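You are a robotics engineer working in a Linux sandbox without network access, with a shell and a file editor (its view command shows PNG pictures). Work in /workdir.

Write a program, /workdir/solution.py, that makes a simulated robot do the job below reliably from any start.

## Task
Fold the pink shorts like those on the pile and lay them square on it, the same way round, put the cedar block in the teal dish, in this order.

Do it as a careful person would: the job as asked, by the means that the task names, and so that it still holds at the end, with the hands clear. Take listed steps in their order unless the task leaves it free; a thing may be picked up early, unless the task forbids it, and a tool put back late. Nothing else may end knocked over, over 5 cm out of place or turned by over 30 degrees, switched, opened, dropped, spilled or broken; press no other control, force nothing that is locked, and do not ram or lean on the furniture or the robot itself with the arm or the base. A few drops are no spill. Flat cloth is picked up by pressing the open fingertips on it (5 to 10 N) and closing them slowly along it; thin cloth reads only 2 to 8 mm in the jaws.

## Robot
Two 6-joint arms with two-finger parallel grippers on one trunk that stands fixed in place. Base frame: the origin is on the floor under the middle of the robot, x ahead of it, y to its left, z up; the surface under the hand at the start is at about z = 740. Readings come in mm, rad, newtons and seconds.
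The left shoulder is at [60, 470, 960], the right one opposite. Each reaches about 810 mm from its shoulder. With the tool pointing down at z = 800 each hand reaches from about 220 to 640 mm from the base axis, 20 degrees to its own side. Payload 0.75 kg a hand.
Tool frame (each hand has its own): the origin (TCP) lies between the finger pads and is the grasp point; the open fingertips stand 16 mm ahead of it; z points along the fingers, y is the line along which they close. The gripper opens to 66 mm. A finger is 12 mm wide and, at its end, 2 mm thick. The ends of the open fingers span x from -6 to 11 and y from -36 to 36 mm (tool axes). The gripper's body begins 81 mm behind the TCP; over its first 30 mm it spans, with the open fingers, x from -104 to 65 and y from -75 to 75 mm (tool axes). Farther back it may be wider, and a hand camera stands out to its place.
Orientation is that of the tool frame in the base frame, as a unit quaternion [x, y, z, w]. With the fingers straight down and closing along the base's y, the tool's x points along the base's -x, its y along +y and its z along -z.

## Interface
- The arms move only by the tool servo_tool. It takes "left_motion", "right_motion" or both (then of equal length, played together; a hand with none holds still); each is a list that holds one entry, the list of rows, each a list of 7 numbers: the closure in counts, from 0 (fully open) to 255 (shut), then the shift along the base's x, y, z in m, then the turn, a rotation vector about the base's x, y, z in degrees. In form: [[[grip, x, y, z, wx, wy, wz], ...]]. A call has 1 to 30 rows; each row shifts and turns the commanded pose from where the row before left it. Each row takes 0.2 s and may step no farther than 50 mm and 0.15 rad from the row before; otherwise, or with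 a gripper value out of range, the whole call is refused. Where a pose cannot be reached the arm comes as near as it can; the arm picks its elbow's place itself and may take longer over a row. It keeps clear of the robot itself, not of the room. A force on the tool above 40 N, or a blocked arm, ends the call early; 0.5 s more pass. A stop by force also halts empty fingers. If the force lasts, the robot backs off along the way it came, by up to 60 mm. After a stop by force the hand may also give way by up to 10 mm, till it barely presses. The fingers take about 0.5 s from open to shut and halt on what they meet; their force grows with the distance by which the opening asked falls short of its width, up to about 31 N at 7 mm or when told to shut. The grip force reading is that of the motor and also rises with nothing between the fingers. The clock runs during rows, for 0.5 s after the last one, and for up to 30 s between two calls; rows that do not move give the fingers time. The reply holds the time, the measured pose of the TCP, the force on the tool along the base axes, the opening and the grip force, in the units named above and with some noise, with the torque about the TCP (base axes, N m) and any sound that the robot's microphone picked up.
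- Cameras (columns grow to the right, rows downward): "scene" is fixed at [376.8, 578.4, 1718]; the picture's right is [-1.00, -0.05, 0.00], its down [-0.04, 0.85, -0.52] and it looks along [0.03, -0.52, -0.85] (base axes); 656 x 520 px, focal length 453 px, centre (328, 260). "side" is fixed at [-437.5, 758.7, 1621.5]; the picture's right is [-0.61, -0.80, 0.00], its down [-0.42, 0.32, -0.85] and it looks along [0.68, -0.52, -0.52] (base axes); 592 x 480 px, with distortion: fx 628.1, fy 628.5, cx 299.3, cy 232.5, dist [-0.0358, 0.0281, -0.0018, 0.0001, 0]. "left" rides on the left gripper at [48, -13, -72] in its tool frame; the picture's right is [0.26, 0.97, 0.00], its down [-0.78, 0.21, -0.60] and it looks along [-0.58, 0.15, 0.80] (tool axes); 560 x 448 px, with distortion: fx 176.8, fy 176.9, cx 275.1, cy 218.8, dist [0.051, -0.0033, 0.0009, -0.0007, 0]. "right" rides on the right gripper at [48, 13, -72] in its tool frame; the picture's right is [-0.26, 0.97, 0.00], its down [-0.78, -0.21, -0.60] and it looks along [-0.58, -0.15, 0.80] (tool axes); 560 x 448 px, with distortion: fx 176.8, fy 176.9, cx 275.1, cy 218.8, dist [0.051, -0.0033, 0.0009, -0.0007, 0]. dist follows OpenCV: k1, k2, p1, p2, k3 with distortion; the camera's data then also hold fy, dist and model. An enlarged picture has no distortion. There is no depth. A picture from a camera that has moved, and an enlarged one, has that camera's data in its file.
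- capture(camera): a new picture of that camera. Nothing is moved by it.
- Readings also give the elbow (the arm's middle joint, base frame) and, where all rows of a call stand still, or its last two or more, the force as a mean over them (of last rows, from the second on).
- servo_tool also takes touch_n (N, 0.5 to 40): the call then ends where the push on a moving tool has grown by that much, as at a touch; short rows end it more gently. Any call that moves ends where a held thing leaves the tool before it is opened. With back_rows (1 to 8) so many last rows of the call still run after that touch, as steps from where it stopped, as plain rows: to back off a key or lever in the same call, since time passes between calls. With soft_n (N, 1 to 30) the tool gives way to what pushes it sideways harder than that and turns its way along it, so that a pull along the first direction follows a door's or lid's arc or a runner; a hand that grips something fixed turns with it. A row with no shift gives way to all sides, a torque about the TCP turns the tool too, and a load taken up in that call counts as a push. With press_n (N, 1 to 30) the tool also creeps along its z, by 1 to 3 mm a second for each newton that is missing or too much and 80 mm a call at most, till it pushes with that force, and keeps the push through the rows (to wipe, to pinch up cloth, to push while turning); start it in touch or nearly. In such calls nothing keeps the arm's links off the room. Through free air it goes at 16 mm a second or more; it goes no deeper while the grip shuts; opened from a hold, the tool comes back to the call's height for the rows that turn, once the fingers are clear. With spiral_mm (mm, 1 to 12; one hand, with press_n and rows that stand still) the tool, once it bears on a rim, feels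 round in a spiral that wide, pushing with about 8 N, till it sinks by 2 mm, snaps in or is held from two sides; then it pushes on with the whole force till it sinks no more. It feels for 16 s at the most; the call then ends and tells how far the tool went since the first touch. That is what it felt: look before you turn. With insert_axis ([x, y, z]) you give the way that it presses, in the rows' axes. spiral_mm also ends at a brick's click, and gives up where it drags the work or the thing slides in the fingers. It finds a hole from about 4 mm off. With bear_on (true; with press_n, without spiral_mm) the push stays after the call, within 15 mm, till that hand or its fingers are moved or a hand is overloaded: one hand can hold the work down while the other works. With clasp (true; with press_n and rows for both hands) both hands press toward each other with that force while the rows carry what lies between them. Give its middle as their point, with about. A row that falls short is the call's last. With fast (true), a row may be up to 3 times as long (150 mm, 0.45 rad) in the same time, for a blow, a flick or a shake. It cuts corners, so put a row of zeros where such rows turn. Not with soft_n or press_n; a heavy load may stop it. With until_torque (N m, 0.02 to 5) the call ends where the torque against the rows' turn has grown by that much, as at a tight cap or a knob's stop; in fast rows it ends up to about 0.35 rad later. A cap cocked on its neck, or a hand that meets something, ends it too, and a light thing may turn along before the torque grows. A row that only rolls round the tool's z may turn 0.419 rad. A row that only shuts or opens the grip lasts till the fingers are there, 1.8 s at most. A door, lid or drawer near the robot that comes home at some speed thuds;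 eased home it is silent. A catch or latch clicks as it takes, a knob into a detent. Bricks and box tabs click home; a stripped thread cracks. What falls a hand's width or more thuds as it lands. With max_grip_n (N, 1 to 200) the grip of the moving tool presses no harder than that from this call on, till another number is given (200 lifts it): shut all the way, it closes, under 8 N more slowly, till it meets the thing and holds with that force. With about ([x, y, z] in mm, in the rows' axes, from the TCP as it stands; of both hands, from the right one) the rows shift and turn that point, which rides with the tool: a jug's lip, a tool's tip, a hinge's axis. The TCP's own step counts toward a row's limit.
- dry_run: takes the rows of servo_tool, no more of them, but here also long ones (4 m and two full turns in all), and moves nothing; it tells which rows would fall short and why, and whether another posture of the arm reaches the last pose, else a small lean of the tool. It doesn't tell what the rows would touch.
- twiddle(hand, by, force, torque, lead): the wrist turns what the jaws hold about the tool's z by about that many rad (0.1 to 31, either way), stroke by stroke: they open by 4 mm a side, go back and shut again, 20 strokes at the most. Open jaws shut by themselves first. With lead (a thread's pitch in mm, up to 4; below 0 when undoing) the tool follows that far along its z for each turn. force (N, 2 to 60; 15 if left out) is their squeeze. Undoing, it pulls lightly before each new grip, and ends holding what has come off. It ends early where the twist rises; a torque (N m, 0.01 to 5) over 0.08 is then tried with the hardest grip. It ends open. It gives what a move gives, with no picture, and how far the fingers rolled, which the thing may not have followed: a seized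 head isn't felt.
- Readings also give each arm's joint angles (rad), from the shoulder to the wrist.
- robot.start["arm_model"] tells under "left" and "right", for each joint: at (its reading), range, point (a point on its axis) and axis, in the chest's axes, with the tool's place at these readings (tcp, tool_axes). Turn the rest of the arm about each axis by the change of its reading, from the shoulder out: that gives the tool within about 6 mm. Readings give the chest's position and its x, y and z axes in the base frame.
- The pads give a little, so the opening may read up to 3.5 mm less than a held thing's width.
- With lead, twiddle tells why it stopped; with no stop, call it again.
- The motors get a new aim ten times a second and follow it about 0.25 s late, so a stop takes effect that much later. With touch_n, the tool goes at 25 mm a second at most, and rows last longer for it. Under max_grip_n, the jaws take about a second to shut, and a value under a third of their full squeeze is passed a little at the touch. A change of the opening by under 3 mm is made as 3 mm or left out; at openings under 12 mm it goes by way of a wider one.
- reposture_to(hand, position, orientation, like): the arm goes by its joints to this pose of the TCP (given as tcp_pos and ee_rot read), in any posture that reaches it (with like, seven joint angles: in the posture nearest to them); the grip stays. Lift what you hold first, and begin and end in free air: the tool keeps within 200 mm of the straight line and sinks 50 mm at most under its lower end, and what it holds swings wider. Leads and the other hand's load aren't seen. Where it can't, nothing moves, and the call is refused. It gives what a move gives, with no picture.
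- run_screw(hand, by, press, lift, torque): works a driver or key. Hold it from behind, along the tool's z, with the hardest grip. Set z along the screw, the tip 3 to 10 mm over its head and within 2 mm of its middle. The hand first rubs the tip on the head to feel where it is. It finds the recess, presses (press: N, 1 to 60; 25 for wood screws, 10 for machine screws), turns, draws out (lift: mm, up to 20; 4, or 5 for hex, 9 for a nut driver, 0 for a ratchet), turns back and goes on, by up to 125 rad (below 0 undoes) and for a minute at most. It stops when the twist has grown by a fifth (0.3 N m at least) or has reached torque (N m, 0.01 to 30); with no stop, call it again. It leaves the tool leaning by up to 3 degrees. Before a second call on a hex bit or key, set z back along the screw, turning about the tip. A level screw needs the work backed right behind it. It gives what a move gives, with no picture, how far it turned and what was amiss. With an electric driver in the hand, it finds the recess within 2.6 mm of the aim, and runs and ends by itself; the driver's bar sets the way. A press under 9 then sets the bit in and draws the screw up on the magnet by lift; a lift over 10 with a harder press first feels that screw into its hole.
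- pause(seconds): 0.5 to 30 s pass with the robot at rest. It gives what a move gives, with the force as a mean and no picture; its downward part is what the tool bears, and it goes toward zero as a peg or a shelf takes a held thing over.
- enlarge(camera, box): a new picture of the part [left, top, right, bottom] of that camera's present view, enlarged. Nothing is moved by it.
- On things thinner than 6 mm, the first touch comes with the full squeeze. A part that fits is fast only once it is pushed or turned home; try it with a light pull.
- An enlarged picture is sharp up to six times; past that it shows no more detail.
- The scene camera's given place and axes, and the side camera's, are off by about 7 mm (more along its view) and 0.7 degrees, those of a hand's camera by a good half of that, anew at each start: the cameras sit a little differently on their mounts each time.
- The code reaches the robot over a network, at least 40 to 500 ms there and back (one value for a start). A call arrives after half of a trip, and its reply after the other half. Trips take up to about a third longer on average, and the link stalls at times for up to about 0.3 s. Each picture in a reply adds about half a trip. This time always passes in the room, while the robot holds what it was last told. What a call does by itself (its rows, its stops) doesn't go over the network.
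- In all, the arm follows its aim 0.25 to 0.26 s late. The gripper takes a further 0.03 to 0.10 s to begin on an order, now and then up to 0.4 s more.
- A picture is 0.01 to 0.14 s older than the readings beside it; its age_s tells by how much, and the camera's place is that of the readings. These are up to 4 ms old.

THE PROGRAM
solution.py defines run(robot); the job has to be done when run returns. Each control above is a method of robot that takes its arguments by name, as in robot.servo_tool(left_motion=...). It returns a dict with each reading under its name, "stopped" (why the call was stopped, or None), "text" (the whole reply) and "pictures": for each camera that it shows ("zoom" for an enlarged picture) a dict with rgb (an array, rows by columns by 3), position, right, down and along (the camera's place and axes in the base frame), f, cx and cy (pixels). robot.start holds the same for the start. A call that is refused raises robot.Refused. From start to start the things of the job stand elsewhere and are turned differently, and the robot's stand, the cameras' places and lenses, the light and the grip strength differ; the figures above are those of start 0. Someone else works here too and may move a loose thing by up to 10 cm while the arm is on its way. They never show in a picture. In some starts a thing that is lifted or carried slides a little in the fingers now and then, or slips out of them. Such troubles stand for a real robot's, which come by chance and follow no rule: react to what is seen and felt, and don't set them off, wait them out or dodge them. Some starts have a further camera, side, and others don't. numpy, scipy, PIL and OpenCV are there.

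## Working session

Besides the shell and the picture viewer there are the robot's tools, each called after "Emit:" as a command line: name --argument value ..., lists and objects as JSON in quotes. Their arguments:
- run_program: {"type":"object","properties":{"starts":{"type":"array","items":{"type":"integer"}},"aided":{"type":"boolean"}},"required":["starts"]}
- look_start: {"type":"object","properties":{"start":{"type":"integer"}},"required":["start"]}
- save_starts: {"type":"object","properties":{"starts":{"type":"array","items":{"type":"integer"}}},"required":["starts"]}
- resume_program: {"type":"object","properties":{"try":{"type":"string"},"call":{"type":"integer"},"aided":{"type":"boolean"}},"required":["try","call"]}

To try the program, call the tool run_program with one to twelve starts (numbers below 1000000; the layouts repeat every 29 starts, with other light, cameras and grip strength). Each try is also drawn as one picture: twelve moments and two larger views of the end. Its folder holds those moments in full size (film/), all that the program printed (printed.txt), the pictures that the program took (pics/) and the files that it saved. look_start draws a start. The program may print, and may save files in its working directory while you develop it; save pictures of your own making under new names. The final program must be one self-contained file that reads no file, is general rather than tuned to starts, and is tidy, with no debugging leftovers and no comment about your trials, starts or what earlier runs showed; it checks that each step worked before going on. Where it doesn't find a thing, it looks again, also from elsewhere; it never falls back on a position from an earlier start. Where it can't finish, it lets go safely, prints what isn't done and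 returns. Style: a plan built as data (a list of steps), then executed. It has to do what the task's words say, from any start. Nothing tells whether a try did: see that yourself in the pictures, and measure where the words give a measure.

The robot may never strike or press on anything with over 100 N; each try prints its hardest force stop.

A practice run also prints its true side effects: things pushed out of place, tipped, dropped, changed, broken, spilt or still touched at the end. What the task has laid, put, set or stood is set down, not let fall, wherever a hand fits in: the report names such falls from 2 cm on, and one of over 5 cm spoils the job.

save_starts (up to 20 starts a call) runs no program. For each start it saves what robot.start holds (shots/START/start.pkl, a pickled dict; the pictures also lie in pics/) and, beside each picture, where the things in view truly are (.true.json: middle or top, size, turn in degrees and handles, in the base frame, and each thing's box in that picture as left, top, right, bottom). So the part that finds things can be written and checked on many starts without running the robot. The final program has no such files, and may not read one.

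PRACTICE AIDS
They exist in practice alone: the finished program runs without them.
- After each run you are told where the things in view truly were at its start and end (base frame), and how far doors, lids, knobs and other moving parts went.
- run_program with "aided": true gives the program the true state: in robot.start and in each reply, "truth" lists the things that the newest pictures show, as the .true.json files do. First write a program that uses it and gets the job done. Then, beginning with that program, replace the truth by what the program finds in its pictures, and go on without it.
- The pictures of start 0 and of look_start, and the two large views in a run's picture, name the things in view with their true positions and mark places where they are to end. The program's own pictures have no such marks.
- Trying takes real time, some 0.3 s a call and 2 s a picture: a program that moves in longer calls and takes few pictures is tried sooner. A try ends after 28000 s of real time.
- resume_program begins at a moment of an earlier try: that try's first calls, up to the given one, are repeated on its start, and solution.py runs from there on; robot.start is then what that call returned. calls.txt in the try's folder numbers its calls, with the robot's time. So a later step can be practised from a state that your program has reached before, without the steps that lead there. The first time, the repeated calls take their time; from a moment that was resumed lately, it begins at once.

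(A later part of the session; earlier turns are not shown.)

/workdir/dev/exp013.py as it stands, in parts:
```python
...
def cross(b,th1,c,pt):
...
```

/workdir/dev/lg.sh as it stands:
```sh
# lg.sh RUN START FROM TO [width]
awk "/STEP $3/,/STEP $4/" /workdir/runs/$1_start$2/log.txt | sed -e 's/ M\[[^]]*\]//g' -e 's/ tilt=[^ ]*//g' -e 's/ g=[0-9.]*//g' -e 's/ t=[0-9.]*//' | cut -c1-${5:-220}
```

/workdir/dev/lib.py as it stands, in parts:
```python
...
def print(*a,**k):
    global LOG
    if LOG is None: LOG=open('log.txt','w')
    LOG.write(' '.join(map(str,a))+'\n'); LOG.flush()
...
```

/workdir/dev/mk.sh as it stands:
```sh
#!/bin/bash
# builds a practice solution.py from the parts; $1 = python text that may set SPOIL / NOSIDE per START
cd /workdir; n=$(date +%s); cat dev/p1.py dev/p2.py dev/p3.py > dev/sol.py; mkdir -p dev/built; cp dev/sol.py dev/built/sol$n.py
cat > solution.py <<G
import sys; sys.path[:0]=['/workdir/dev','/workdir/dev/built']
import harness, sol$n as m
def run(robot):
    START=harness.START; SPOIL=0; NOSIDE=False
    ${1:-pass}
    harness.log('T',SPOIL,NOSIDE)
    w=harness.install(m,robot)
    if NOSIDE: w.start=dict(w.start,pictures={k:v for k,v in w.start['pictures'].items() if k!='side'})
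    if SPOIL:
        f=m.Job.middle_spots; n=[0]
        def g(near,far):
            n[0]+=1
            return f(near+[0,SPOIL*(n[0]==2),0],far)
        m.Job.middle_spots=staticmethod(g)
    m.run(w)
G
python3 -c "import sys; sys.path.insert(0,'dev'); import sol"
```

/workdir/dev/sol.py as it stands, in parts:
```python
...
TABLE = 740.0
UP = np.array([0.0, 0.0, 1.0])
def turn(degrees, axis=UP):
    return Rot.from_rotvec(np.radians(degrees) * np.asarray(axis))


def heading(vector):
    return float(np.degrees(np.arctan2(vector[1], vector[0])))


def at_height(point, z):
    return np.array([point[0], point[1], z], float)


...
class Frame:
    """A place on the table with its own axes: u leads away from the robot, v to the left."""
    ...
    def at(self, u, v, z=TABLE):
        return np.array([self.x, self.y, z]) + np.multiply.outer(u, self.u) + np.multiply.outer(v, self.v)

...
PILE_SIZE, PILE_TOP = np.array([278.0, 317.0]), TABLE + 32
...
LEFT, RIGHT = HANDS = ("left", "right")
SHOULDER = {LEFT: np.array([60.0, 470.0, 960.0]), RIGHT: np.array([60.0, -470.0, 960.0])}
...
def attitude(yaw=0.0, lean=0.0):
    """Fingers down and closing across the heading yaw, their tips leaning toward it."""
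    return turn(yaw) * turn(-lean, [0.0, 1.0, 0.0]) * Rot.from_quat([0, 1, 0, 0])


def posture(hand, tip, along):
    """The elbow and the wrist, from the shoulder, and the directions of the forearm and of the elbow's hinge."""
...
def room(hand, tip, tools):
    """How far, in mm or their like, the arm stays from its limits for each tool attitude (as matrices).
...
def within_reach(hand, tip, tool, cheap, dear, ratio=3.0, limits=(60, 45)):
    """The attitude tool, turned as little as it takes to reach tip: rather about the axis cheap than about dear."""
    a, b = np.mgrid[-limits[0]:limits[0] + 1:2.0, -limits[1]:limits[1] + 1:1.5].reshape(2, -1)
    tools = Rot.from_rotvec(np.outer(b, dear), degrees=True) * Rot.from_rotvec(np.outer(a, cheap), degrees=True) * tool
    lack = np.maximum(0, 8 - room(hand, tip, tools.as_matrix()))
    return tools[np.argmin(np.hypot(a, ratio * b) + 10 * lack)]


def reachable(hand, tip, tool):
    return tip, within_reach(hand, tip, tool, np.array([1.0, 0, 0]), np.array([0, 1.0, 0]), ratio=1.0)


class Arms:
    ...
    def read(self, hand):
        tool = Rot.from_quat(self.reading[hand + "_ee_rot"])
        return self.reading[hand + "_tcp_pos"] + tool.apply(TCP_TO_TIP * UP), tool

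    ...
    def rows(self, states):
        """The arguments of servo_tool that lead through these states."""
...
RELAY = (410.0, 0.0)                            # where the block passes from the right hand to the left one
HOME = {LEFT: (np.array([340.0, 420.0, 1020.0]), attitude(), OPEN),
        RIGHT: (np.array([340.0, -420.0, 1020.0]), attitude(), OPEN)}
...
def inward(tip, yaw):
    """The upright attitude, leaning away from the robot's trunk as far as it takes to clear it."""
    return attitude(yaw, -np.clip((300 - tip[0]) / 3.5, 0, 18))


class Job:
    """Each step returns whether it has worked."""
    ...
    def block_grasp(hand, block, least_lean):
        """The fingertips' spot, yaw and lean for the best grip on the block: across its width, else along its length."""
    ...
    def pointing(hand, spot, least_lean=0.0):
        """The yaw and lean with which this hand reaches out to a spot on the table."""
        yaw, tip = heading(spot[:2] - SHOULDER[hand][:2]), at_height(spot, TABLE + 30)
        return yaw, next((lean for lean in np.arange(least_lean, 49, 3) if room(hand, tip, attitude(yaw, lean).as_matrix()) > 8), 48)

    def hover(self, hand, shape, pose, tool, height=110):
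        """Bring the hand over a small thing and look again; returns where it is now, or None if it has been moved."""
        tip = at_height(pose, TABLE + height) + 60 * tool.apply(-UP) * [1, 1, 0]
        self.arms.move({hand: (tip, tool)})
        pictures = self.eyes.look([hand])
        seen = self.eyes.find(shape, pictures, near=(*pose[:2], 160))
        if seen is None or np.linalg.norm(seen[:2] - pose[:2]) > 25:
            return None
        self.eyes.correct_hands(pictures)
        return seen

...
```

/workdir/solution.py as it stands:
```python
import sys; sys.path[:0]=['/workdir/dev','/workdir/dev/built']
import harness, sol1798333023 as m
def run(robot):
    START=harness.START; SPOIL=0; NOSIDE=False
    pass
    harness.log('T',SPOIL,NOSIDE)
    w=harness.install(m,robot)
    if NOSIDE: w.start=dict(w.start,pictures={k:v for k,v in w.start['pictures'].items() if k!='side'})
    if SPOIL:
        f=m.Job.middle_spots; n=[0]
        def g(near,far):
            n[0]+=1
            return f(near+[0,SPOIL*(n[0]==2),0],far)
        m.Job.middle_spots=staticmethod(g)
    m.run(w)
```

```bash
cd /workdir/dev && python3 - <<'P'
s=open('p3.py').read()
a=s.index('        """The yaw and lean with which this hand reaches out to a spot'); b=s.index("    def hover(")
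s=s[:a]+'''        """The yaw and lean with which this hand reaches a spot on the table: straight out if it can, else turned inward."""
        out, tip = heading(spot[:2] - SHOULDER[hand][:2]), at_height(spot, TABLE + 30)
        ways = [(out - np.sign(SHOULDER[hand][1]) * aside, lean) for lean in np.arange(least_lean, 49, 3) for aside in range(0, 91, 5)]
        return next((way for way in ways if room(hand, tip, attitude(*way).as_matrix()) > 14), (out, 48))

'''+s[b:]
open('p3.py','w').write(s)
P
cd .. && bash dev/mk.sh && cat > dev/bp.py <<'P'
import sys; sys.path.insert(0,'/workdir/dev')
import numpy as np, sol as m
from sol import *
def parts(hand,tip,tool):
    along=tool.apply(UP); elbow,wrist,fore,side=posture(hand,tip,along)
    return np.arccos(fore@along), np.arctan2(along@side,along@np.cross(side,fore)), float(room(hand,tip,tool.as_matrix()))
def path(a,b,n=14):
    rv=(b[1]*a[1].inv()).as_rotvec()
    return [(a[0]+s*(b[0]-a[0]),Rot.from_rotvec(s*rv)*a[1]) for s in np.linspace(0,1,n)]
rng=np.random.default_rng(0); rows=[]
for i in range(int(sys.argv[1])):
    r=rng.uniform(0,100)*(i%2); t=rng.uniform(0,6.3)
    block=np.array([410+r*np.cos(t),r*np.sin(t),-90+rng.normal(0,25 if i%2 else 4)])
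    dish=np.array([rng.uniform(420,650),rng.uniform(290,510),0.])
    try: spot,yaw,lean=Job.block_grasp(LEFT,block,Job.pointing(LEFT,dish)[1])
    except Failed: print('unreach',block.round()); continue
    a=(spot+50*UP,attitude(yaw,lean)); hy=Job.pointing(LEFT,dish,min(lean,24)); tool=attitude(*hy)
    h=(at_height(dish,TABLE+60)+60*tool.apply(-UP)*[1,1,0],tool); sy=Job.pointing(LEFT,dish,lean); tool=attitude(*sy)
    s=(at_height(dish,TABLE+49)+6*tool.apply(UP)*[1,1,0],tool); e=(s[0]-37*UP,tool); o=(e[0]+60*UP-40*tool.apply(UP),tool)
    home=(np.array([min(dish[0]-60,520),dish[1],960]),attitude())
    P=[np.array([parts(LEFT,*p) for p in path(*ab)]) for ab in((a,h),(h,s),(s,e),(e,o),(o,reachable(LEFT,*home)))]
    rows.append((min(p[:,0].min() for p in P),f"block {block.round()} dish {dish[:2].round()} grasp {yaw:.0f}/{lean:.0f} hover {hy[0]:.0f}/{hy[1]:.0f} set {sy[0]:.0f}/{sy[1]:.0f} bend {[round(float(p[:,0].min()),2) for p in P]} tw {[round(float(np.abs(p[:,1]).max()),1) for p in P]} room {[int(p[:,2].min()) for p in P]}",min(p[:,2].min() for p in P),sy[1]-lean))
for r in sorted(rows)[:14]: print(r[1])
print('by room')
for r in sorted(rows,key=lambda r:r[2])[:8]: print(r[1])
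print('lean change',np.unique([r[3] for r in rows],return_counts=True))
P
python3 dev/bp.py 150
```

```text
block [426. -58. -75.] dish [493. 373.] grasp -75/21 hover -28/21 set -28/21 bend [0.39, 0.39, 0.3, 0.3, 0.55] tw [0.3, 0.3, 0.4, 0.4, 0.2] room [11, 24, 6, 6, 56]
block [ 429.  -15. -109.] dish [449. 353.] grasp -109/21 hover -42/21 set -42/21 bend [0.41, 0.39, 0.3, 0.3, 0.56] tw [0.5, 0.5, 0.7, 0.7, 0.4] room [12, 24, 6, 6, 58]
block [385. -48. -94.] dish [445. 427.] grasp -94/15 hover -6/15 set -6/15 bend [0.43, 0.42, 0.31, 0.31, 0.61] tw [0.2, 0.0, 0.0, 0.0, 0.0] room [14, 30, 7, 7, 68]
block [462. -21. -87.] dish [458. 483.] grasp -87/24 hover -28/24 set -28/24 bend [0.39, 0.39, 0.31, 0.31, 0.55] tw [0.7, 0.7, 1.0, 1.0, 0.5] room [15, 23, 7, 7, 55]
block [393. -71. -74.] dish [446. 450.] grasp -74/18 hover -28/18 set -28/18 bend [0.41, 0.42, 0.32, 0.32, 0.6] tw [0.4, 0.4, 0.5, 0.5, 0.3] room [9, 29, 9, 9, 66]
block [ 457.  -21. -109.] dish [614. 305.] grasp -109/36 hover -17/24 set -37/36 bend [0.5, 0.38, 0.33, 0.33, 0.46] tw [0.7, 0.7, 0.9, 0.9, 0.6] room [9, 21, 11, 11, 37]
block [433. -85. -83.] dish [471. 413.] grasp -83/30 hover -38/24 set -38/30 bend [0.39, 0.37, 0.33, 0.33, 0.49] tw [0.7, 1.1, 1.4, 1.4, 0.8] room [7, 19, 11, 11, 44]
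block [ 438.  -28. -110.] dish [630. 459.] grasp -110/30 hover -1/24 set -11/30 bend [0.47, 0.41, 0.33, 0.33, 0.5] tw [0.6, 0.3, 0.3, 0.3, 0.2] room [9, 27, 12, 12, 45]
block [ 448.   -0. -113.] dish [578. 433.] grasp -113/24 hover -4/24 set -4/24 bend [0.4, 0.4, 0.34, 0.34, 0.55] tw [0.5, 0.0, 0.0, 0.0, 0.0] room [8, 26, 14, 14, 56]
block [ 401.  -37. -124.] dish [453. 455.] grasp -116/24 hover -37/24 set -37/24 bend [0.46, 0.43, 0.35, 0.35, 0.59] tw [0.7, 0.7, 0.9, 0.9, 0.6] room [11, 31, 16, 16, 63]
block [452. -89. -44.] dish [615. 347.] grasp -44/33 hover -13/24 set -33/33 bend [0.45, 0.41, 0.36, 0.36, 0.5] tw [0.2, 0.6, 0.7, 0.7, 0.5] room [13, 28, 17, 17, 46]
block [435. -12. -99.] dish [509. 424.] grasp -99/18 hover -6/18 set -6/18 bend [0.45, 0.45, 0.36, 0.36, 0.61] tw [0.3, 0.0, 0.0, 0.0, 0.0] room [14, 36, 17, 17, 68]
block [457. -60. -93.] dish [539. 377.] grasp -93/36 hover -26/24 set -41/36 bend [0.39, 0.36, 0.39, 0.39, 0.5] tw [0.7, 1.2, 1.4, 1.4, 0.9] room [11, 18, 23, 23, 46]
block [426. -82. -86.] dish [565. 368.] grasp -86/30 hover -11/24 set -36/30 bend [0.38, 0.36, 0.36, 0.36, 0.53] tw [0.4, 0.7, 0.8, 0.8, 0.6] room [10, 18, 18, 18, 52]
by room
block [426. -58. -75.] dish [493. 373.] grasp -75/21 hover -28/21 set -28/21 bend [0.39, 0.39, 0.3, 0.3, 0.55] tw [0.3, 0.3, 0.4, 0.4, 0.2] room [11, 24, 6, 6, 56]
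block [ 429.  -15. -109.] dish [449. 353.] grasp -109/21 hover -42/21 set -42/21 bend [0.41, 0.39, 0.3, 0.3, 0.56] tw [0.5, 0.5, 0.7, 0.7, 0.4] room [12, 24, 6, 6, 58]
block [385. -48. -94.] dish [445. 427.] grasp -94/15 hover -6/15 set -6/15 bend [0.43, 0.42, 0.31, 0.31, 0.61] tw [0.2, 0.0, 0.0, 0.0, 0.0] room [14, 30, 7, 7, 68]
block [ 430.   44. -137.] dish [626. 501.] grasp -137/0 hover 3/0 set 3/0 bend [1.11, 1.3, 1.22, 1.22, 1.4] tw [0.0, 0.0, 0.0, 0.0, 0.0] room [14, 14, 15, 7, 7]
block [433. -85. -83.] dish [471. 413.] grasp -83/30 hover -38/24 set -38/30 bend [0.39, 0.37, 0.33, 0.33, 0.49] tw [0.7, 1.1, 1.4, 1.4, 0.8] room [7, 19, 11, 11, 44]
block [462. -21. -87.] dish [458. 483.] grasp -87/24 hover -28/24 set -28/24 bend [0.39, 0.39, 0.31, 0.31, 0.55] tw [0.7, 0.7, 1.0, 1.0, 0.5] room [15, 23, 7, 7, 55]
block [428. -37. -90.] dish [641. 371.] grasp -90/18 hover -10/18 set -10/18 bend [0.71, 0.76, 0.72, 0.72, 0.9] tw [0.2, 0.0, 0.0, 0.0, 0.0] room [7, 59, 59, 60, 64]
block [476. -23. -90.] dish [619. 303.] grasp -90/27 hover -17/24 set -17/27 bend [0.54, 0.5, 0.43, 0.43, 0.6] tw [0.4, 0.0, 0.0, 0.0, 0.0] room [7, 46, 31, 31, 50]
lean change (array([0.]), array([150]))
```

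```bash
cd /workdir && cat > dev/bp2.py <<'P'
import sys; sys.path.insert(0,'/workdir/dev')
import numpy as np, sol as m
from sol import *
exec(open('/workdir/dev/bp.py').read().split('rng=')[0].split('from sol import *')[1])
rng=np.random.default_rng(1); rows=[]; un=0
for i in range(int(sys.argv[1])):
    r=rng.uniform(30,100)*(i%2); t=rng.uniform(0,6.3)
    block=np.array([rng.uniform(545,660)+r*np.cos(t),rng.uniform(-560,-270)+r*np.sin(t),rng.uniform(-90,90)])
    pile=Frame(rng.uniform(335,420),rng.uniform(-550,-410),0)
    if block[0]<pile.x+139+45: continue
    try: spot,yaw,lean=Job.block_grasp(RIGHT,block,15.)
    except Failed: print('unreach',block.round(),round(np.hypot(block[0]-60,block[1]+470))); continue
    tool=attitude(yaw,lean); look=reachable(RIGHT,np.array([470,-400,1020.]),attitude())
    hv=(at_height(block,TABLE+110)+60*tool.apply(-UP)*[1,1,0],tool)
    W=[look,hv,(spot+80*UP,tool),(spot,tool),(spot+50*UP,tool)]
    corner=pile.at(PILE_SIZE[0]/2+55,PILE_SIZE[1]/2+55,TABLE+58)
    if block[1]<corner[1]:
        t2=attitude(Job.pointing(RIGHT,corner)[0],min(lean,24)); W.append((corner,within_reach(RIGHT,corner,t2,turn(25).apply([0,1,0]),UP)))
    else: W.append(W[-1])
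    tool=attitude(88,lean); s=(at_height(RELAY,TABLE+45)+6*tool.apply(UP)*[1,1,0],tool); e=(s[0]-37*UP,tool); o=(e[0]+60*UP-40*tool.apply(UP),tool)
    W+=[s,e,o,HOME[RIGHT][:2]]
    P=[np.array([parts(RIGHT,*p) for p in path(a,b)]) for a,b in zip(W,W[1:])]
    rows.append((min(p[:,0].min() for p in P),f"block {block.round()} grasp {yaw:.0f}/{lean:.0f} bend {[round(float(p[:,0].min()),2) for p in P]} tw {[round(float(np.abs(p[:,1]).max()),1) for p in P]} room {[int(p[:,2].min()) for p in P]}",min(p[:,2].min() for p in P)))
print(len(rows))
for r in sorted(rows)[:10]: print(r[1])
print('by room')
for r in sorted(rows,key=lambda r:r[2])[:14]: print(r[1])
P
python3 dev/bp2.py 240
```

```text
184
block [ 705. -378.   64.] grasp 56/36 bend [0.98, 1.03, 0.93, 0.93, 0.41, 0.35, 0.55, 0.55, 0.65] tw [0.6, 0.6, 0.7, 0.7, 0.6, 0.8, 0.9, 0.9, 0.7] room [26, 7, 7, 8, 9, 15, 55, 55, 76]
block [ 747. -365.  -35.] grasp -19/42 bend [0.69, 0.69, 0.64, 0.64, 0.5, 0.38, 0.53, 0.53, 0.59] tw [0.7, 0.7, 0.7, 0.7, 0.6, 1.1, 1.2, 1.2, 1.0] room [44, 10, 8, 8, 10, 22, 52, 52, 63]
block [ 667. -271.  -39.] grasp -31/30 bend [1.07, 1.09, 0.97, 0.97, 1.04, 0.4, 0.61, 0.61, 0.74] tw [0.5, 0.5, 0.5, 0.5, 0.5, 0.6, 0.6, 0.6, 0.5] room [22, 7, 7, 9, 9, 9, 67, 67, 91]
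block [ 656. -532.  -84.] grasp -76/24 bend [1.25, 1.31, 1.17, 1.17, 0.44, 0.43, 0.71, 0.71, 0.85] tw [0.4, 0.4, 0.4, 0.4, 0.5, 0.4, 0.4, 0.4, 0.4] room [8, 6, 6, 8, 8, 32, 66, 66, 72]
block [ 701. -509.   41.] grasp 41/30 bend [1.01, 1.04, 0.92, 0.92, 0.48, 0.44, 0.61, 0.61, 0.74] tw [0.5, 0.5, 0.5, 0.5, 0.5, 0.6, 0.6, 0.6, 0.5] room [26, 9, 9, 12, 12, 33, 67, 67, 91]
block [ 703. -388.  -40.] grasp -40/33 bend [1.04, 1.06, 0.94, 0.94, 0.53, 0.44, 0.57, 0.57, 0.69] tw [0.6, 0.6, 0.6, 0.6, 0.6, 0.7, 0.7, 0.7, 0.6] room [23, 6, 6, 7, 7, 34, 60, 60, 84]
block [ 699. -362.  -41.] grasp -41/36 bend [1.04, 1.08, 0.97, 0.97, 0.55, 0.47, 0.55, 0.55, 0.65] tw [0.6, 0.6, 0.7, 0.7, 0.6, 0.8, 0.9, 0.9, 0.7] room [22, 6, 6, 6, 7, 39, 55, 55, 76]
block [ 638. -319.  -58.] grasp -58/27 bend [1.24, 1.33, 1.19, 1.19, 0.51, 0.47, 0.65, 0.65, 0.79] tw [0.5, 0.5, 0.5, 0.5, 0.5, 0.5, 0.5, 0.5, 0.4] room [6, 5, 5, 8, 8, 40, 74, 74, 82]
block [ 697. -404.  -79.] grasp -47/36 bend [1.06, 1.09, 0.98, 0.98, 0.58, 0.48, 0.55, 0.55, 0.65] tw [0.6, 0.6, 0.7, 0.7, 0.6, 0.8, 0.9, 0.9, 0.7] room [23, 9, 9, 9, 10, 41, 55, 55, 76]
block [ 730. -386.   32.] grasp 32/33 bend [0.79, 0.79, 0.72, 0.72, 0.57, 0.48, 0.57, 0.57, 0.69] tw [0.4, 0.4, 0.4, 0.4, 0.4, 0.7, 0.7, 0.7, 0.6] room [38, 9, 9, 10, 11, 42, 60, 60, 84]
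by room
block [ 629. -569.   84.] grasp -96/15 bend [1.35, 1.42, 1.26, 1.26, 0.76, 0.75, 0.9, 0.9, 1.02] tw [0.3, 0.3, 0.3, 0.3, 0.3, 0.2, 0.2, 0.2, 0.2] room [0, 0, 3, 6, 6, 41, 41, 42, 42]
block [ 618. -381.  -84.] grasp -84/15 bend [1.36, 1.43, 1.27, 1.27, 0.9, 0.85, 0.9, 0.9, 1.02] tw [0.3, 0.3, 0.3, 0.3, 0.3, 0.2, 0.2, 0.2, 0.2] room [3, 3, 9, 12, 12, 41, 41, 42, 42]
block [ 653. -555.   66.] grasp 58/18 bend [1.23, 1.31, 1.16, 1.16, 0.8, 0.75, 0.83, 0.83, 0.96] tw [0.3, 0.3, 0.3, 0.3, 0.3, 0.2, 0.3, 0.3, 0.2] room [7, 4, 4, 7, 7, 50, 50, 50, 52]
block [ 633. -476.  -85.] grasp -85/15 bend [1.34, 1.39, 1.23, 1.23, 0.75, 0.75, 0.9, 0.9, 1.02] tw [0.3, 0.3, 0.3, 0.3, 0.3, 0.2, 0.2, 0.2, 0.2] room [5, 5, 8, 12, 12, 41, 41, 42, 42]
block [ 657. -293.   90.] grasp 74/27 bend [1.14, 1.2, 1.07, 1.07, 1.15, 0.72, 0.65, 0.65, 0.79] tw [0.5, 0.5, 0.5, 0.5, 0.5, 0.5, 0.5, 0.5, 0.4] room [14, 5, 5, 7, 7, 7, 74, 74, 82]
block [ 614. -183.    4.] grasp 4/15 bend [1.15, 1.15, 1.01, 1.01, 1.1, 0.89, 0.9, 0.9, 1.02] tw [0.1, 0.1, 0.1, 0.1, 0.1, 0.2, 0.2, 0.2, 0.2] room [17, 5, 5, 8, 8, 8, 41, 42, 42]
block [ 638. -319.  -58.] grasp -58/27 bend [1.24, 1.33, 1.19, 1.19, 0.51, 0.47, 0.65, 0.65, 0.79] tw [0.5, 0.5, 0.5, 0.5, 0.5, 0.5, 0.5, 0.5, 0.4] room [6, 5, 5, 8, 8, 40, 74, 74, 82]
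block [ 656. -532.  -84.] grasp -76/24 bend [1.25, 1.31, 1.17, 1.17, 0.44, 0.43, 0.71, 0.71, 0.85] tw [0.4, 0.4, 0.4, 0.4, 0.5, 0.4, 0.4, 0.4, 0.4] room [8, 6, 6, 8, 8, 32, 66, 66, 72]
block [ 705. -503.   15.] grasp 15/21 bend [1.0, 1.0, 0.89, 0.89, 0.65, 0.62, 0.77, 0.77, 0.9] tw [0.2, 0.2, 0.2, 0.2, 0.1, 0.3, 0.3, 0.3, 0.3] room [24, 6, 6, 8, 8, 58, 58, 58, 62]
block [ 703. -388.  -40.] grasp -40/33 bend [1.04, 1.06, 0.94, 0.94, 0.53, 0.44, 0.57, 0.57, 0.69] tw [0.6, 0.6, 0.6, 0.6, 0.6, 0.7, 0.7, 0.7, 0.6] room [23, 6, 6, 7, 7, 34, 60, 60, 84]
block [ 652. -351.  -49.] grasp -49/18 bend [1.25, 1.27, 1.12, 1.12, 0.67, 0.66, 0.83, 0.83, 0.96] tw [0.3, 0.3, 0.3, 0.3, 0.3, 0.2, 0.3, 0.3, 0.2] room [11, 6, 6, 9, 9, 50, 50, 50, 52]
block [ 699. -362.  -41.] grasp -41/36 bend [1.04, 1.08, 0.97, 0.97, 0.55, 0.47, 0.55, 0.55, 0.65] tw [0.6, 0.6, 0.7, 0.7, 0.6, 0.8, 0.9, 0.9, 0.7] room [22, 6, 6, 6, 7, 39, 55, 55, 76]
block [ 649. -553.  -88.] grasp -80/24 bend [1.26, 1.33, 1.18, 1.18, 0.54, 0.54, 0.71, 0.71, 0.85] tw [0.4, 0.4, 0.4, 0.4, 0.5, 0.4, 0.4, 0.4, 0.4] room [7, 6, 6, 9, 9, 54, 66, 66, 72]
block [ 648. -237.   74.] grasp 74/30 bend [1.08, 1.14, 1.01, 1.01, 0.52, 0.49, 0.61, 0.61, 0.74] tw [0.5, 0.5, 0.5, 0.5, 0.5, 0.6, 0.6, 0.6, 0.5] room [19, 6, 6, 8, 9, 44, 67, 67, 91]
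```

```bash
cd /workdir && grep -H "PRINT Could" runs/0[2-4]*/log.txt | cut -c1-170; ls runs | wc -l; ls -d runs/03[6-9]* runs/04* | wc -l
```

```text
runs/040_start241/log.txt:PRINT Could not take the shorts by their middle line: the shorts are not to be seen with their legs together.
325
76
```

```bash
cd /workdir && grep -A1 "STEP fetch_pile" runs/042_start262/log.txt | tail -1; grep "FIND PILE" runs/042_start262/log.txt; bash dev/lg.sh 042 262 see_packet return_dish 200 | grep -v "push:"; cat > dev/pd.py <<'P'
import glob,re,json,sys,numpy as np
for d in sorted(sum([glob.glob(f'/workdir/runs/{r}_start*') for r in sys.argv[1:]],[])):
    L=open(d+'/log.txt').read()
    f=re.findall(r'FIND PILE (\S+) err(\S+)',L); p=re.findall(r'FIND PACKET (\S+) err(\S+)',L)
    if not p: continue
    J=lambda s:np.array(json.loads(s))
    h,he=map(J,f[0]); e,ee=map(J,p[-1]); true0=h[:2]-he[:2]; true1=e[:2]-ee[:2]
    print(d[-13:],'home',h.round(),'err',he.round(),'lastfetch err',J(f[-1][1]).round(),'end err',ee.round(),'seen move',(e-h).round(),'true move',(true1-true0).round(),round(np.linalg.norm(true1-true0)),len(p))
P
python3 dev/pd.py 037 038 039 040 042
```

```text
 SNAP halved 69 [[181,-19,758],[172,-18,741],[612,87,741],[669,47,762]] [671,202,741] 768.0
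 FIND PILE [320.7,-507.8,3.6] err[-8.3,-3.8,-0.4] 0.88 0.99 r[-0.4,-0.0,-0.3,-0.1,-0.6,2.8]off[1,-8,1]
 FIND PILE [360.4,-352.5,2.9] err[-6.6,-4.5,-1.1] 0.9 1.0 r[-0.1,-0.2,-0.1,-0.7,-1.0,2.5]off[3,-7,0]
 FIND PILE [385.4,-202.8,9.0] err[-6.6,-2.8,-1.0] 0.91 0.99 r[0.1,-0.3,-0.3,0.2,-0.2,2.0]off[4,-3,0]
STEP see_packet W=909
133 travel:458 l[339,418,1022] e[-1,-2,1] F[-8,2,-6] w=65.9 a[-0.9,0.1,-0.3] r[341,-195,1101] e[0,-2,1] F[-8,-8,-9] w=65.9 a[0.3,0.1,-0.1] 
 SNAP end 135 [[454,-339,773],[482,-334,779],[516,-228,773],[518,-196,792]] [490,-35,774] 807.0
 RESULT end HR,HL,WL,WR,S [[177,-306,1],[205,-306,7],[257,-208,1],[265,-177,20],[265,-13,2]] 35.0 C[[265,-1],[15,-5],[4,-274],[205,-306]] pile [391,-200] 10.0
 n: beyond [-11.   2.   8.  -9.];
STEP return_pile W=918
 n: shove [ 385.4 -202.8    9. ] way [ -25.2 -152.5   -2.7] u 55;
145 see_pile:804 r[354,-354,1078] e[4,1,-1] F[8,2,3] w=65.9 a[0.0,0.3,0.0] 
 FIND PACKET [382.0,-355.6,6.5] err[-7.0,-3.6,-0.5] 0.91 0.99 r[-0.3,-0.0,0.4,-0.6,-0.9,3.2]off[3,-7,1]
 n: shove [ 382.  -355.6    6.5] way [ -47.  -152.2   -2.9] u 71;
155 see_pile:804 r[326,-507,1077] e[1,1,-2] F[1,0,-6] w=65.9 a[0.8,1.0,0.1] 
 FIND PACKET [365.1,-504.5,-0.8] err[-6.9,-2.5,-0.8] 0.91 1.0 r[-0.3,0.2,0.2,-1.7,-0.8,3.1]off[-2,-8,1]
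 n: back 30;
161 see_pile:804 r[329,-504,1084] e[4,0,4] F[8,-1,5] w=65.9 a[0.6,-0.2,-0.3] 
 FIND PACKET [365.1,-504.5,-0.9] err[-6.9,-2.5,-0.9] 0.91 1.0 r[-0.2,0.2,0.3,-1.6,-0.7,3.2]off[-2,-8,1]
 n: back 30;
167 see_pile:804 r[330,-503,1082] e[5,1,2] F[8,0,4] w=65.9 a[0.5,-0.2,-0.5] 
 FIND PACKET [365.2,-504.2,-0.7] err[-6.8,-2.2,-0.7] 0.9 1.0 r[-0.3,0.2,0.2,-1.7,-0.8,3.6]off[-2,-8,2]
 n: back 30;
173 see_pile:804 r[329,-503,1083] e[4,1,3] F[7,0,4] w=65.9 a[0.6,-0.0,-0.2] 
 FIND PACKET [365.0,-504.4,-0.8] err[-7.0,-2.4,-0.8] 0.91 1.0 r[-0.3,0.1,0.2,-1.5,-0.8,3.4]off[-2,-8,1]
 n: back 30;
179 see_pile:804 r[330,-502,1084] e[5,2,5] F[8,-1,5] w=65.9 a[0.4,-0.2,-0.3] 
 FIND PACKET [365.2,-504.6,-0.8] err[-6.8,-2.6,-0.8] 0.91 1.0 r[-0.3,0.2,0.2,-1.7,-0.7,3.4]off[-2,-8,1]
 n: back 30;
185 see_pile:804 r[328,-505,1085] e[3,0,5] F[8,-2,4] w=65.7 a[0.3,-0.1,-0.2] 
 FIND PACKET [365.1,-504.5,-0.8] err[-6.9,-2.5,-0.8] 0.91 1.0 r[-0.2,0.2,0.3,-1.7,-0.7,3.6]off[-2,-8,2]
STEP return_dish W=1177
/037_start100 home [ 306. -453.    0.] err [-7. 16.  0.] lastfetch err [-0.  1. -0.] end err [-8. 10. -1.] seen move [-1. 13. -1.] true move [ 0. 19.] 19 3
/037_start106 home [ 399. -541.    7.] err [8. 4. 0.] lastfetch err [ 2. -8. -0.] end err [10. -8. -1.] seen move [ 6. 11. -1.] true move [ 4. 24.] 24 2
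/037_start108 home [ 330. -457.   11.] err [-12.   0.   1.] lastfetch err [-12.   1.   1.] end err [-2. -1.  1.] seen move [ 6. -3. -3.] true move [-3. -2.] 4 3
/037_start131 home [ 395. -554.    4.] err [-3. -5. -1.] lastfetch err [-1. -5. -0.] end err [ 0. -8. -0.] seen move [ -4. -14.  -1.] true move [ -7. -11.] 13 3
/037_start132 home [ 384. -448.   -2.] err [-2. -3. -0.] lastfetch err [-2. -6.  1.] end err [-3. -9.  0.] seen move [ 12. -11.  -3.] true move [13. -5.] 14 2
/037_start136 home [ 316. -458.   -1.] err [ 0. -1. -1.] lastfetch err [ 2. -6. -0.] end err [ -1. -21.   0.] seen move [  4. -13.  -3.] true move [5. 7.] 9 2
/037_start142 home [ 412. -489.    0.] err [-1. -3. -1.] lastfetch err [-1. -3. -1.] end err [19. -5. -3.] seen move [ 3.  2. -2.] true move [-17.   4.] 17 2
/037_start145 home [ 308. -410.   -1.] err [-3.  4. -0.] lastfetch err [-6.  4. -0.] end err [-0.  4.  0.] seen move [24.  4. -3.] true move [21.  4.] 21 2
s/037_start58 home [ 302. -411.   -1.] err [-9.  4. -0.] lastfetch err [-7.  3. -1.] end err [-4. -3. -1.] seen move [10.  3. -2.] true move [6. 9.] 11 2
s/037_start63 home [ 306. -415.    0.] err [-4.  2. -1.] lastfetch err [-2. -1.  1.] end err [1. 1. 0.] seen move [27. 10. -4.] true move [23. 12.] 26 2
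s/037_start74 home [ 388. -448.   -3.] err [ 2. -3. -1.] lastfetch err [ 1. -1. -0.] end err [-1. -9. -1.] seen move [-2. -1. -0.] true move [1. 5.] 5 2
s/037_start78 home [ 317. -453.    0.] err [1. 4. 0.] lastfetch err [-0.  2.  0.] end err [-3. -1. -0.] seen move [28. -6. -4.] true move [32.  0.] 32 2
s/038_start12 home [ 398. -509.   -4.] err [-6. -4. -1.] lastfetch err [-7. -3.  0.] end err [-4. -3. -1.] seen move [ 9. 12.  2.] true move [ 7. 11.] 13 2
/038_start129 home [ 302. -467.    0.] err [-10.   2.   0.] lastfetch err [-9. -2.  1.] end err [-6.  4.  0.] seen move [30. 12.  2.] true move [25. 10.] 27 5
s/038_start14 home [ 393. -513.    5.] err [-6. -3. -1.] lastfetch err [-3. -5.  0.] end err [22. -4.  2.] seen move [-9. -5. -1.] true move [-37.  -4.] 37 3
/038_start161 home [ 387. -444.   -3.] err [ 1.  1. -1.] lastfetch err [-1. -1.  0.] end err [ 6. -2.  0.] seen move [12. -3. -1.] true move [6. 0.] 6 2
/038_start165 home [ 314. -454.   -1.] err [-2.  3. -1.] lastfetch err [ 1.  3. -1.] end err [ 6. -3. -0.] seen move [29. -9. -1.] true move [21. -3.] 21 2
ns/038_start2 home [ 359. -503.    4.] err [17.  3.  0.] lastfetch err [-9. -5.  1.] end err [12. -3. -0.] seen move [14. 12. -0.] true move [19. 18.] 26 7
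s/038_start44 home [ 399. -554.    5.] err [ 1. -4.  0.] lastfetch err [-1. -7.  2.] end err [  5. -12.   1.] seen move [ 3. -6. -3.] true move [-1.  1.] 1 2
s/038_start55 home [ 409. -486.    1.] err [-4. -0. -0.] lastfetch err [-4. -2. -1.] end err [28. -6. -0.] seen move [ 8.  1. -1.] true move [-23.   7.] 24 2
ns/038_start6 home [ 368. -460.    8.] err [-4. -2.  1.] lastfetch err [1. 2. 2.] end err [4. 1. 2.] seen move [-1.  8. -5.] true move [-9.  5.] 10 3
s/038_start87 home [ 303. -415.   -2.] err [-8.  0. -1.] lastfetch err [-7. -2. -1.] end err [-2. -6. -0.] seen move [30. -2.  0.] true move [24.  4.] 24 2
ns/038_start9 home [ 331. -493.    6.] err [-4.  3. -0.] lastfetch err [-1. -2.  0.] end err [ 0. -8. -1.] seen move [19. -4. -3.] true move [15.  6.] 16 2
s/038_start92 home [ 298. -416.    2.] err [-12.   1.   1.] lastfetch err [-4. -1.  1.] end err [-2. -2. -0.] seen move [39.  7. -0.] true move [29. 10.] 31 1
/039_start129 home [ 300. -466.    0.] err [-13.   2.   0.] lastfetch err [-7. -3.  0.] end err [-5.  2. -0.] seen move [28.  6.  2.] true move [21.  7.] 22 5
s/039_start14 home [ 393. -513.    5.] err [-6. -3. -1.] lastfetch err [-3. -5.  0.] end err [-1. -6. -1.] seen move [-10.  -9.   3.] true move [-14.  -6.] 15 3
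/039_start200 home [ 405. -482.    1.] err [-8.  4. -0.] lastfetch err [-6.  1. -0.] end err [-5. -3. -1.] seen move [ 7. -2.  1.] true move [4. 5.] 6 2
/039_start203 home [ 302. -407.   -2.] err [-9.  8. -1.] lastfetch err [-6.  3. -1.] end err [-3.  2. -2.] seen move [37.  3. -1.] true move [31. 10.] 33 2
/039_start216 home [ 311. -468.    1.] err [-2.  1.  1.] lastfetch err [-0. -7.  1.] end err [ 4. -6.  1.] seen move [41. -0. -1.] true move [35.  7.] 36 2
/039_start218 home [ 397. -554.    5.] err [-1. -5.  0.] lastfetch err [  1. -11.   0.] end err [  4. -36.  -2.] seen move [ -3. -18.   0.] true move [-8. 14.] 16 3
/039_start223 home [ 318. -453.   -0.] err [ 2.  4. -0.] lastfetch err [2. 2. 0.] end err [ 1. -3. -0.] seen move [23. -7. -1.] true move [24. -1.] 24 2
/039_start229 home [ 410. -490.    1.] err [-3. -4. -0.] lastfetch err [-3. -4. -1.] end err [ 2. -5. -1.] seen move [-2.  2.  0.] true move [-7.  2.] 7 2
s/039_start44 home [ 399. -554.    5.] err [ 1. -4.  0.] lastfetch err [-2. -6.  1.] end err [  6. -17.   0.] seen move [-14.  -4.  -7.] true move [-19.   9.] 21 2
s/039_start55 home [ 409. -487.    1.] err [-4. -1. -0.] lastfetch err [-4. -2. -0.] end err [-2. -4. -1.] seen move [3. 0. 2.] true move [1. 4.] 4 2
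ns/039_start9 home [ 331. -494.    6.] err [-4.  2. -0.] lastfetch err [-2. -1.  0.] end err [ -0. -14.   0.] seen move [  8. -17.  -0.] true move [ 4. -1.] 4 4
/040_start232 home [ 306. -415.   -2.] err [-5. -0. -1.] lastfetch err [-5.  0. -1.] end err [-4.  0. -2.] seen move [34. -1. -2.] true move [33. -2.] 33 2
/040_start233 home [ 323. -501.    4.] err [-6.  3.  0.] lastfetch err [-2. -1.  0.] end err [-2. -1.  0.] seen move [39.  1. -3.] true move [35.  5.] 35 7
/040_start238 home [ 376. -453.    7.] err [4. 5. 0.] lastfetch err [ 1.  5. -0.] end err [ 7.  3. -1.] seen move [10. 11. -0.] true move [ 7. 14.] 16 2
/040_start245 home [ 310. -469.   -0.] err [-2. -0. -0.] lastfetch err [-2. -2. -1.] end err [-3. -6. -0.] seen move [37.  8.  1.] true move [37. 13.] 39 2
/040_start247 home [ 397. -549.    4.] err [-1.  0. -1.] lastfetch err [-2.  1. -0.] end err [ 4. -3. -2.] seen move [11. -1.  0.] true move [7. 3.] 8 2
/040_start249 home [ 401. -541.    1.] err [-0. -3. -1.] lastfetch err [-1. -2. -1.] end err [ 3. -4. -2.] seen move [ 4. -4.  1.] true move [ 1. -2.] 2 2
/040_start251 home [ 393. -545.    7.] err [ 2. -0. -0.] lastfetch err [ 1. -1.  0.] end err [ 4. -2. -1.] seen move [ 9. 12. -4.] true move [ 7. 14.] 16 2
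/040_start252 home [ 321. -456.   -0.] err [ 5.  1. -0.] lastfetch err [ 9. -1. -0.] end err [10. -8. -0.] seen move [30. -3. -2.] true move [26.  6.] 27 2
/040_start255 home [ 379. -545.   -4.] err [-1.  2. -0.] lastfetch err [-3. -0. -0.] end err [-0. -1. -0.] seen move [ 8.  2. -1.] true move [7. 6.] 9 2
/040_start257 home [ 334. -525.    1.] err [-5. -4.  0.] lastfetch err [-3. -5.  0.] end err [ 0. -7.  1.] seen move [ 3.  6. -0.] true move [-3.  9.] 9 3
/040_start258 home [ 409. -483.    0.] err [-4.  3. -1.] lastfetch err [-3.  3. -1.] end err [ 3.  0. -2.] seen move [ 0. -5.  2.] true move [-6. -2.] 6 2
/042_start262 home [ 321. -508.    4.] err [-8. -4. -0.] lastfetch err [-7. -3. -1.] end err [-7. -2. -1.] seen move [44.  3. -4.] true move [43.  2.] 43 7
/042_start266 home [ 304. -418.    1.] err [-6. -1. -0.] lastfetch err [-8. -1.  0.] end err [-5.  0. -0.] seen move [36.  9. -0.] true move [35.  8.] 36 2
/042_start269 home [ 335. -505.   -5.] err [ 2. -2. -1.] lastfetch err [ 1. -2. -0.] end err [ 2. -6. -1.] seen move [13.  8.  0.] true move [13. 12.] 18 2
/042_start270 home [ 336. -492.    5.] err [ 1.  4. -1.] lastfetch err [ 2.  3. -0.] end err [ 9. -8. -0.] seen move [-10. -11.   0.] true move [-17.   1.] 17 3
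```

```bash
cd /workdir && bash dev/lg.sh 042 262 return_pile return_dish 260 | sed -n 16,34p; for r in "040 233" "038 2"; do bash dev/lg.sh $r return_pile return_dish 260 | grep -A8 "n: back" | head -9; done; grep -h -A9 "n: back" runs/03[7-9]*/log.txt runs/040*/log.txt | grep -E "n: back|FIND" | cut -c1-70 | head -60
```

```text
153 push:830 r[391,-334,747] e[-5,6,-2] F[9,7,-7] w=0.0 a[0.7,1.9,0.2] 
154 push:832 r[390,-302,893] e[-3,-3,-7] F[0,-1,-7] w=0.0 a[-0.3,2.3,-0.6] 
155 see_pile:804 r[326,-507,1077] e[1,1,-2] F[1,0,-6] w=65.9 a[0.8,1.0,0.1] 
 FIND PACKET [365.1,-504.5,-0.8] err[-6.9,-2.5,-0.8] 0.91 1.0 r[-0.3,0.2,0.2,-1.7,-0.8,3.1]off[-2,-8,1]
 n: back 30;
159 push:825 r[564,-495,761] e[8,0,18] F[11,-1,17] w=0.0 a[0.3,-1.9,-0.3] 
160 push:832 r[592,-497,875] e[-4,-1,-18] F[0,0,-6] w=0.0 a[0.7,2.1,-0.1] 
161 see_pile:804 r[329,-504,1084] e[4,0,4] F[8,-1,5] w=65.9 a[0.6,-0.2,-0.3] 
 FIND PACKET [365.1,-504.5,-0.9] err[-6.9,-2.5,-0.9] 0.91 1.0 r[-0.2,0.2,0.3,-1.6,-0.7,3.2]off[-2,-8,1]
 n: back 30;
165 push:825 r[564,-495,761] e[8,0,18] F[11,-1,16] w=0.0 a[0.4,-1.9,-0.5] 
166 push:832 r[592,-496,876] e[-4,0,-17] F[6,0,-5] w=0.0 a[0.7,1.9,-0.5] 
167 see_pile:804 r[330,-503,1082] e[5,1,2] F[8,0,4] w=65.9 a[0.5,-0.2,-0.5] 
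 FIND PACKET [365.2,-504.2,-0.7] err[-6.8,-2.2,-0.7] 0.9 1.0 r[-0.3,0.2,0.2,-1.7,-0.8,3.6]off[-2,-8,2]
 n: back 30;
171 push:825 r[564,-495,761] e[8,-1,18] F[12,0,16] w=0.2 a[0.4,-1.9,-0.4] 
172 push:832 r[591,-496,876] e[-5,0,-17] F[1,-2,-6] w=0.2 a[0.5,2.0,-0.3] 
173 see_pile:804 r[329,-503,1083] e[4,1,3] F[7,0,4] w=65.9 a[0.6,-0.0,-0.2] 
 FIND PACKET [365.0,-504.4,-0.8] err[-7.0,-2.4,-0.8] 0.91 1.0 r[-0.3,0.1,0.2,-1.5,-0.8,3.4]off[-2,-8,1]
 n: back 26;
160 push:816 r[560,-486,761] e[9,-3,18] F[10,-1,18] w=0.0 a[0.4,-2.0,-0.4] 
161 push:823 r[587,-484,874] e[-4,-1,-19] F[0,0,-6] w=0.0 a[0.7,1.9,-0.2] 
162 see_pile:795 r[329,-501,1082] e[4,-1,2] F[7,0,5] w=66.0 a[0.7,-0.3,-0.3] 
 FIND PACKET [361.2,-500.0,1.2] err[-2.8,-1.0,0.2] 0.9 0.97 r[-0.6,0.2,0.3,-1.3,-1.7,1.6]off[-4,-8,0]
 n: back 26;
166 push:816 r[561,-485,761] e[9,-1,18] F[12,-1,17] w=0.6 a[0.5,-2.4,-0.5] 
167 push:823 r[589,-486,876] e[-3,-3,-17] F[2,-1,-6] w=0.6 a[0.6,1.8,-0.5] 
168 see_pile:795 r[330,-500,1081] e[5,0,1] F[9,-1,5] w=65.8 a[0.5,0.0,-0.6] 
 n: back 19;
148 push:731 r[567,-461,746] e[0,6,3] F[11,0,-1] w=0.0 a[-0.4,-0.1,0.3] 
149 push:736 r[556,-461,740] e[-2,7,-3] F[22,1,-5] w=0.0 a[-0.4,0.5,0.3] 
150 push:736 r[525,-463,743] e[-3,7,-3] F[17,0,-6] w=0.0 a[-0.4,0.7,0.3] 
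151 push:736 r[521,-464,749] e[-1,7,1] F[19,0,-4] w=0.0 a[-0.4,0.1,0.3] 
152 push:736 r[517,-464,749] e[2,7,3] F[19,1,-3] w=0.0 a[-0.4,-0.4,0.3] 
153 push:738 r[555,-463,887] e[-1,5,-9] F[0,0,-7] w=0.0 a[-0.3,1.3,0.3] 
154 see_pile:710 r[357,-489,1088] e[8,4,8] F[9,-1,6] w=65.9 a[-0.7,-0.5,0.2] 
 FIND PACKET [376.1,-491.5,4.0] err[12.1,-3.5,-0.0] 0.91 0.74 r[-0.1,0.7,0.0,0.0,0.0,-2.9]off[2,-7,1]
 n: back 18;
 FIND PACKET [305.1,-439.8,-0.9] err[-7.9,10.2,-0.9] 0.86 0.71 r[0.1,-
 n: back 47;
 FIND PACKET [336.6,-460.0,7.7] err[-2.4,-1.0,0.7] 0.85 0.76 r[1.0,0.4
 n: back 19;
 FIND PACKET [391.4,-568.2,3.9] err[0.4,-8.2,-0.1] 0.84 0.96 r[2.6,-0.
 n: back 18;
 FIND PACKET [319.4,-464.5,2.2] err[-4.6,-0.5,0.2] 0.83 0.73 r[-1.1,-1
 n: back 17;
 FIND PACKET [383.8,-517.8,4.5] err[21.8,-3.8,1.5] 0.89 0.88 r[0.8,-0.
 n: back 19;
 FIND PACKET [376.1,-491.5,4.0] err[12.1,-3.5,-0.0] 0.91 0.74 r[-0.1,0
 n: back 17;
 FIND PACKET [374.6,-491.2,3.8] err[11.6,-3.2,-0.2] 0.92 0.78 r[-0.1,0
 n: back 16;
 FIND PACKET [374.2,-491.0,4.1] err[12.2,-3.0,0.1] 0.92 0.8 r[-0.0,0.7
 n: back 15;
 FIND PACKET [373.7,-491.1,3.9] err[11.7,-3.1,-0.1] 0.93 0.79 r[-0.0,0
 n: back 15;
 FIND PACKET [372.6,-490.9,3.9] err[11.6,-2.9,-0.1] 0.91 0.78 r[-0.1,0
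 n: back 31;
 FIND PACKET [367.2,-452.0,3.1] err[4.2,1.0,2.1] 0.84 0.83 r[0.3,-2.2,
 n: back 17;
 FIND PACKET [317.5,-464.0,1.4] err[-4.5,-1.0,0.4] 0.82 0.76 r[-1.1,-1
 n: back 19;
 FIND PACKET [383.6,-521.8,8.3] err[-1.4,-5.8,-0.7] 0.9 0.83 r[0.8,-0.
 n: back 26;
 FIND PACKET [361.2,-500.0,1.2] err[-2.8,-1.0,0.2] 0.9 0.97 r[-0.6,0.2
 n: back 26;
 FIND PACKET [361.7,-499.9,0.9] err[-2.3,-0.9,-0.1] 0.9 0.97 r[-0.6,0.
 n: back 27;
 FIND PACKET [361.2,-499.9,1.2] err[-2.8,-0.9,0.2] 0.9 0.97 r[-0.6,0.2
 n: back 26;
 FIND PACKET [361.2,-500.0,1.2] err[-2.8,-1.0,0.2] 0.9 0.96 r[-0.6,0.2
 n: back 26;
 FIND PACKET [361.5,-500.1,1.0] err[-2.5,-1.1,0.0] 0.9 0.97 r[-0.6,0.2
 FIND DISH [603.4,337.2,-3.2] err[1.4,-0.8,0.8] 0.83 0.92 l[-0.2,0.1,-
 n: back 33;
 FIND PACKET [336.3,-518.7,0.7] err[0.3,-6.7,0.7] 0.88 0.89 r[-0.7,-0.
```

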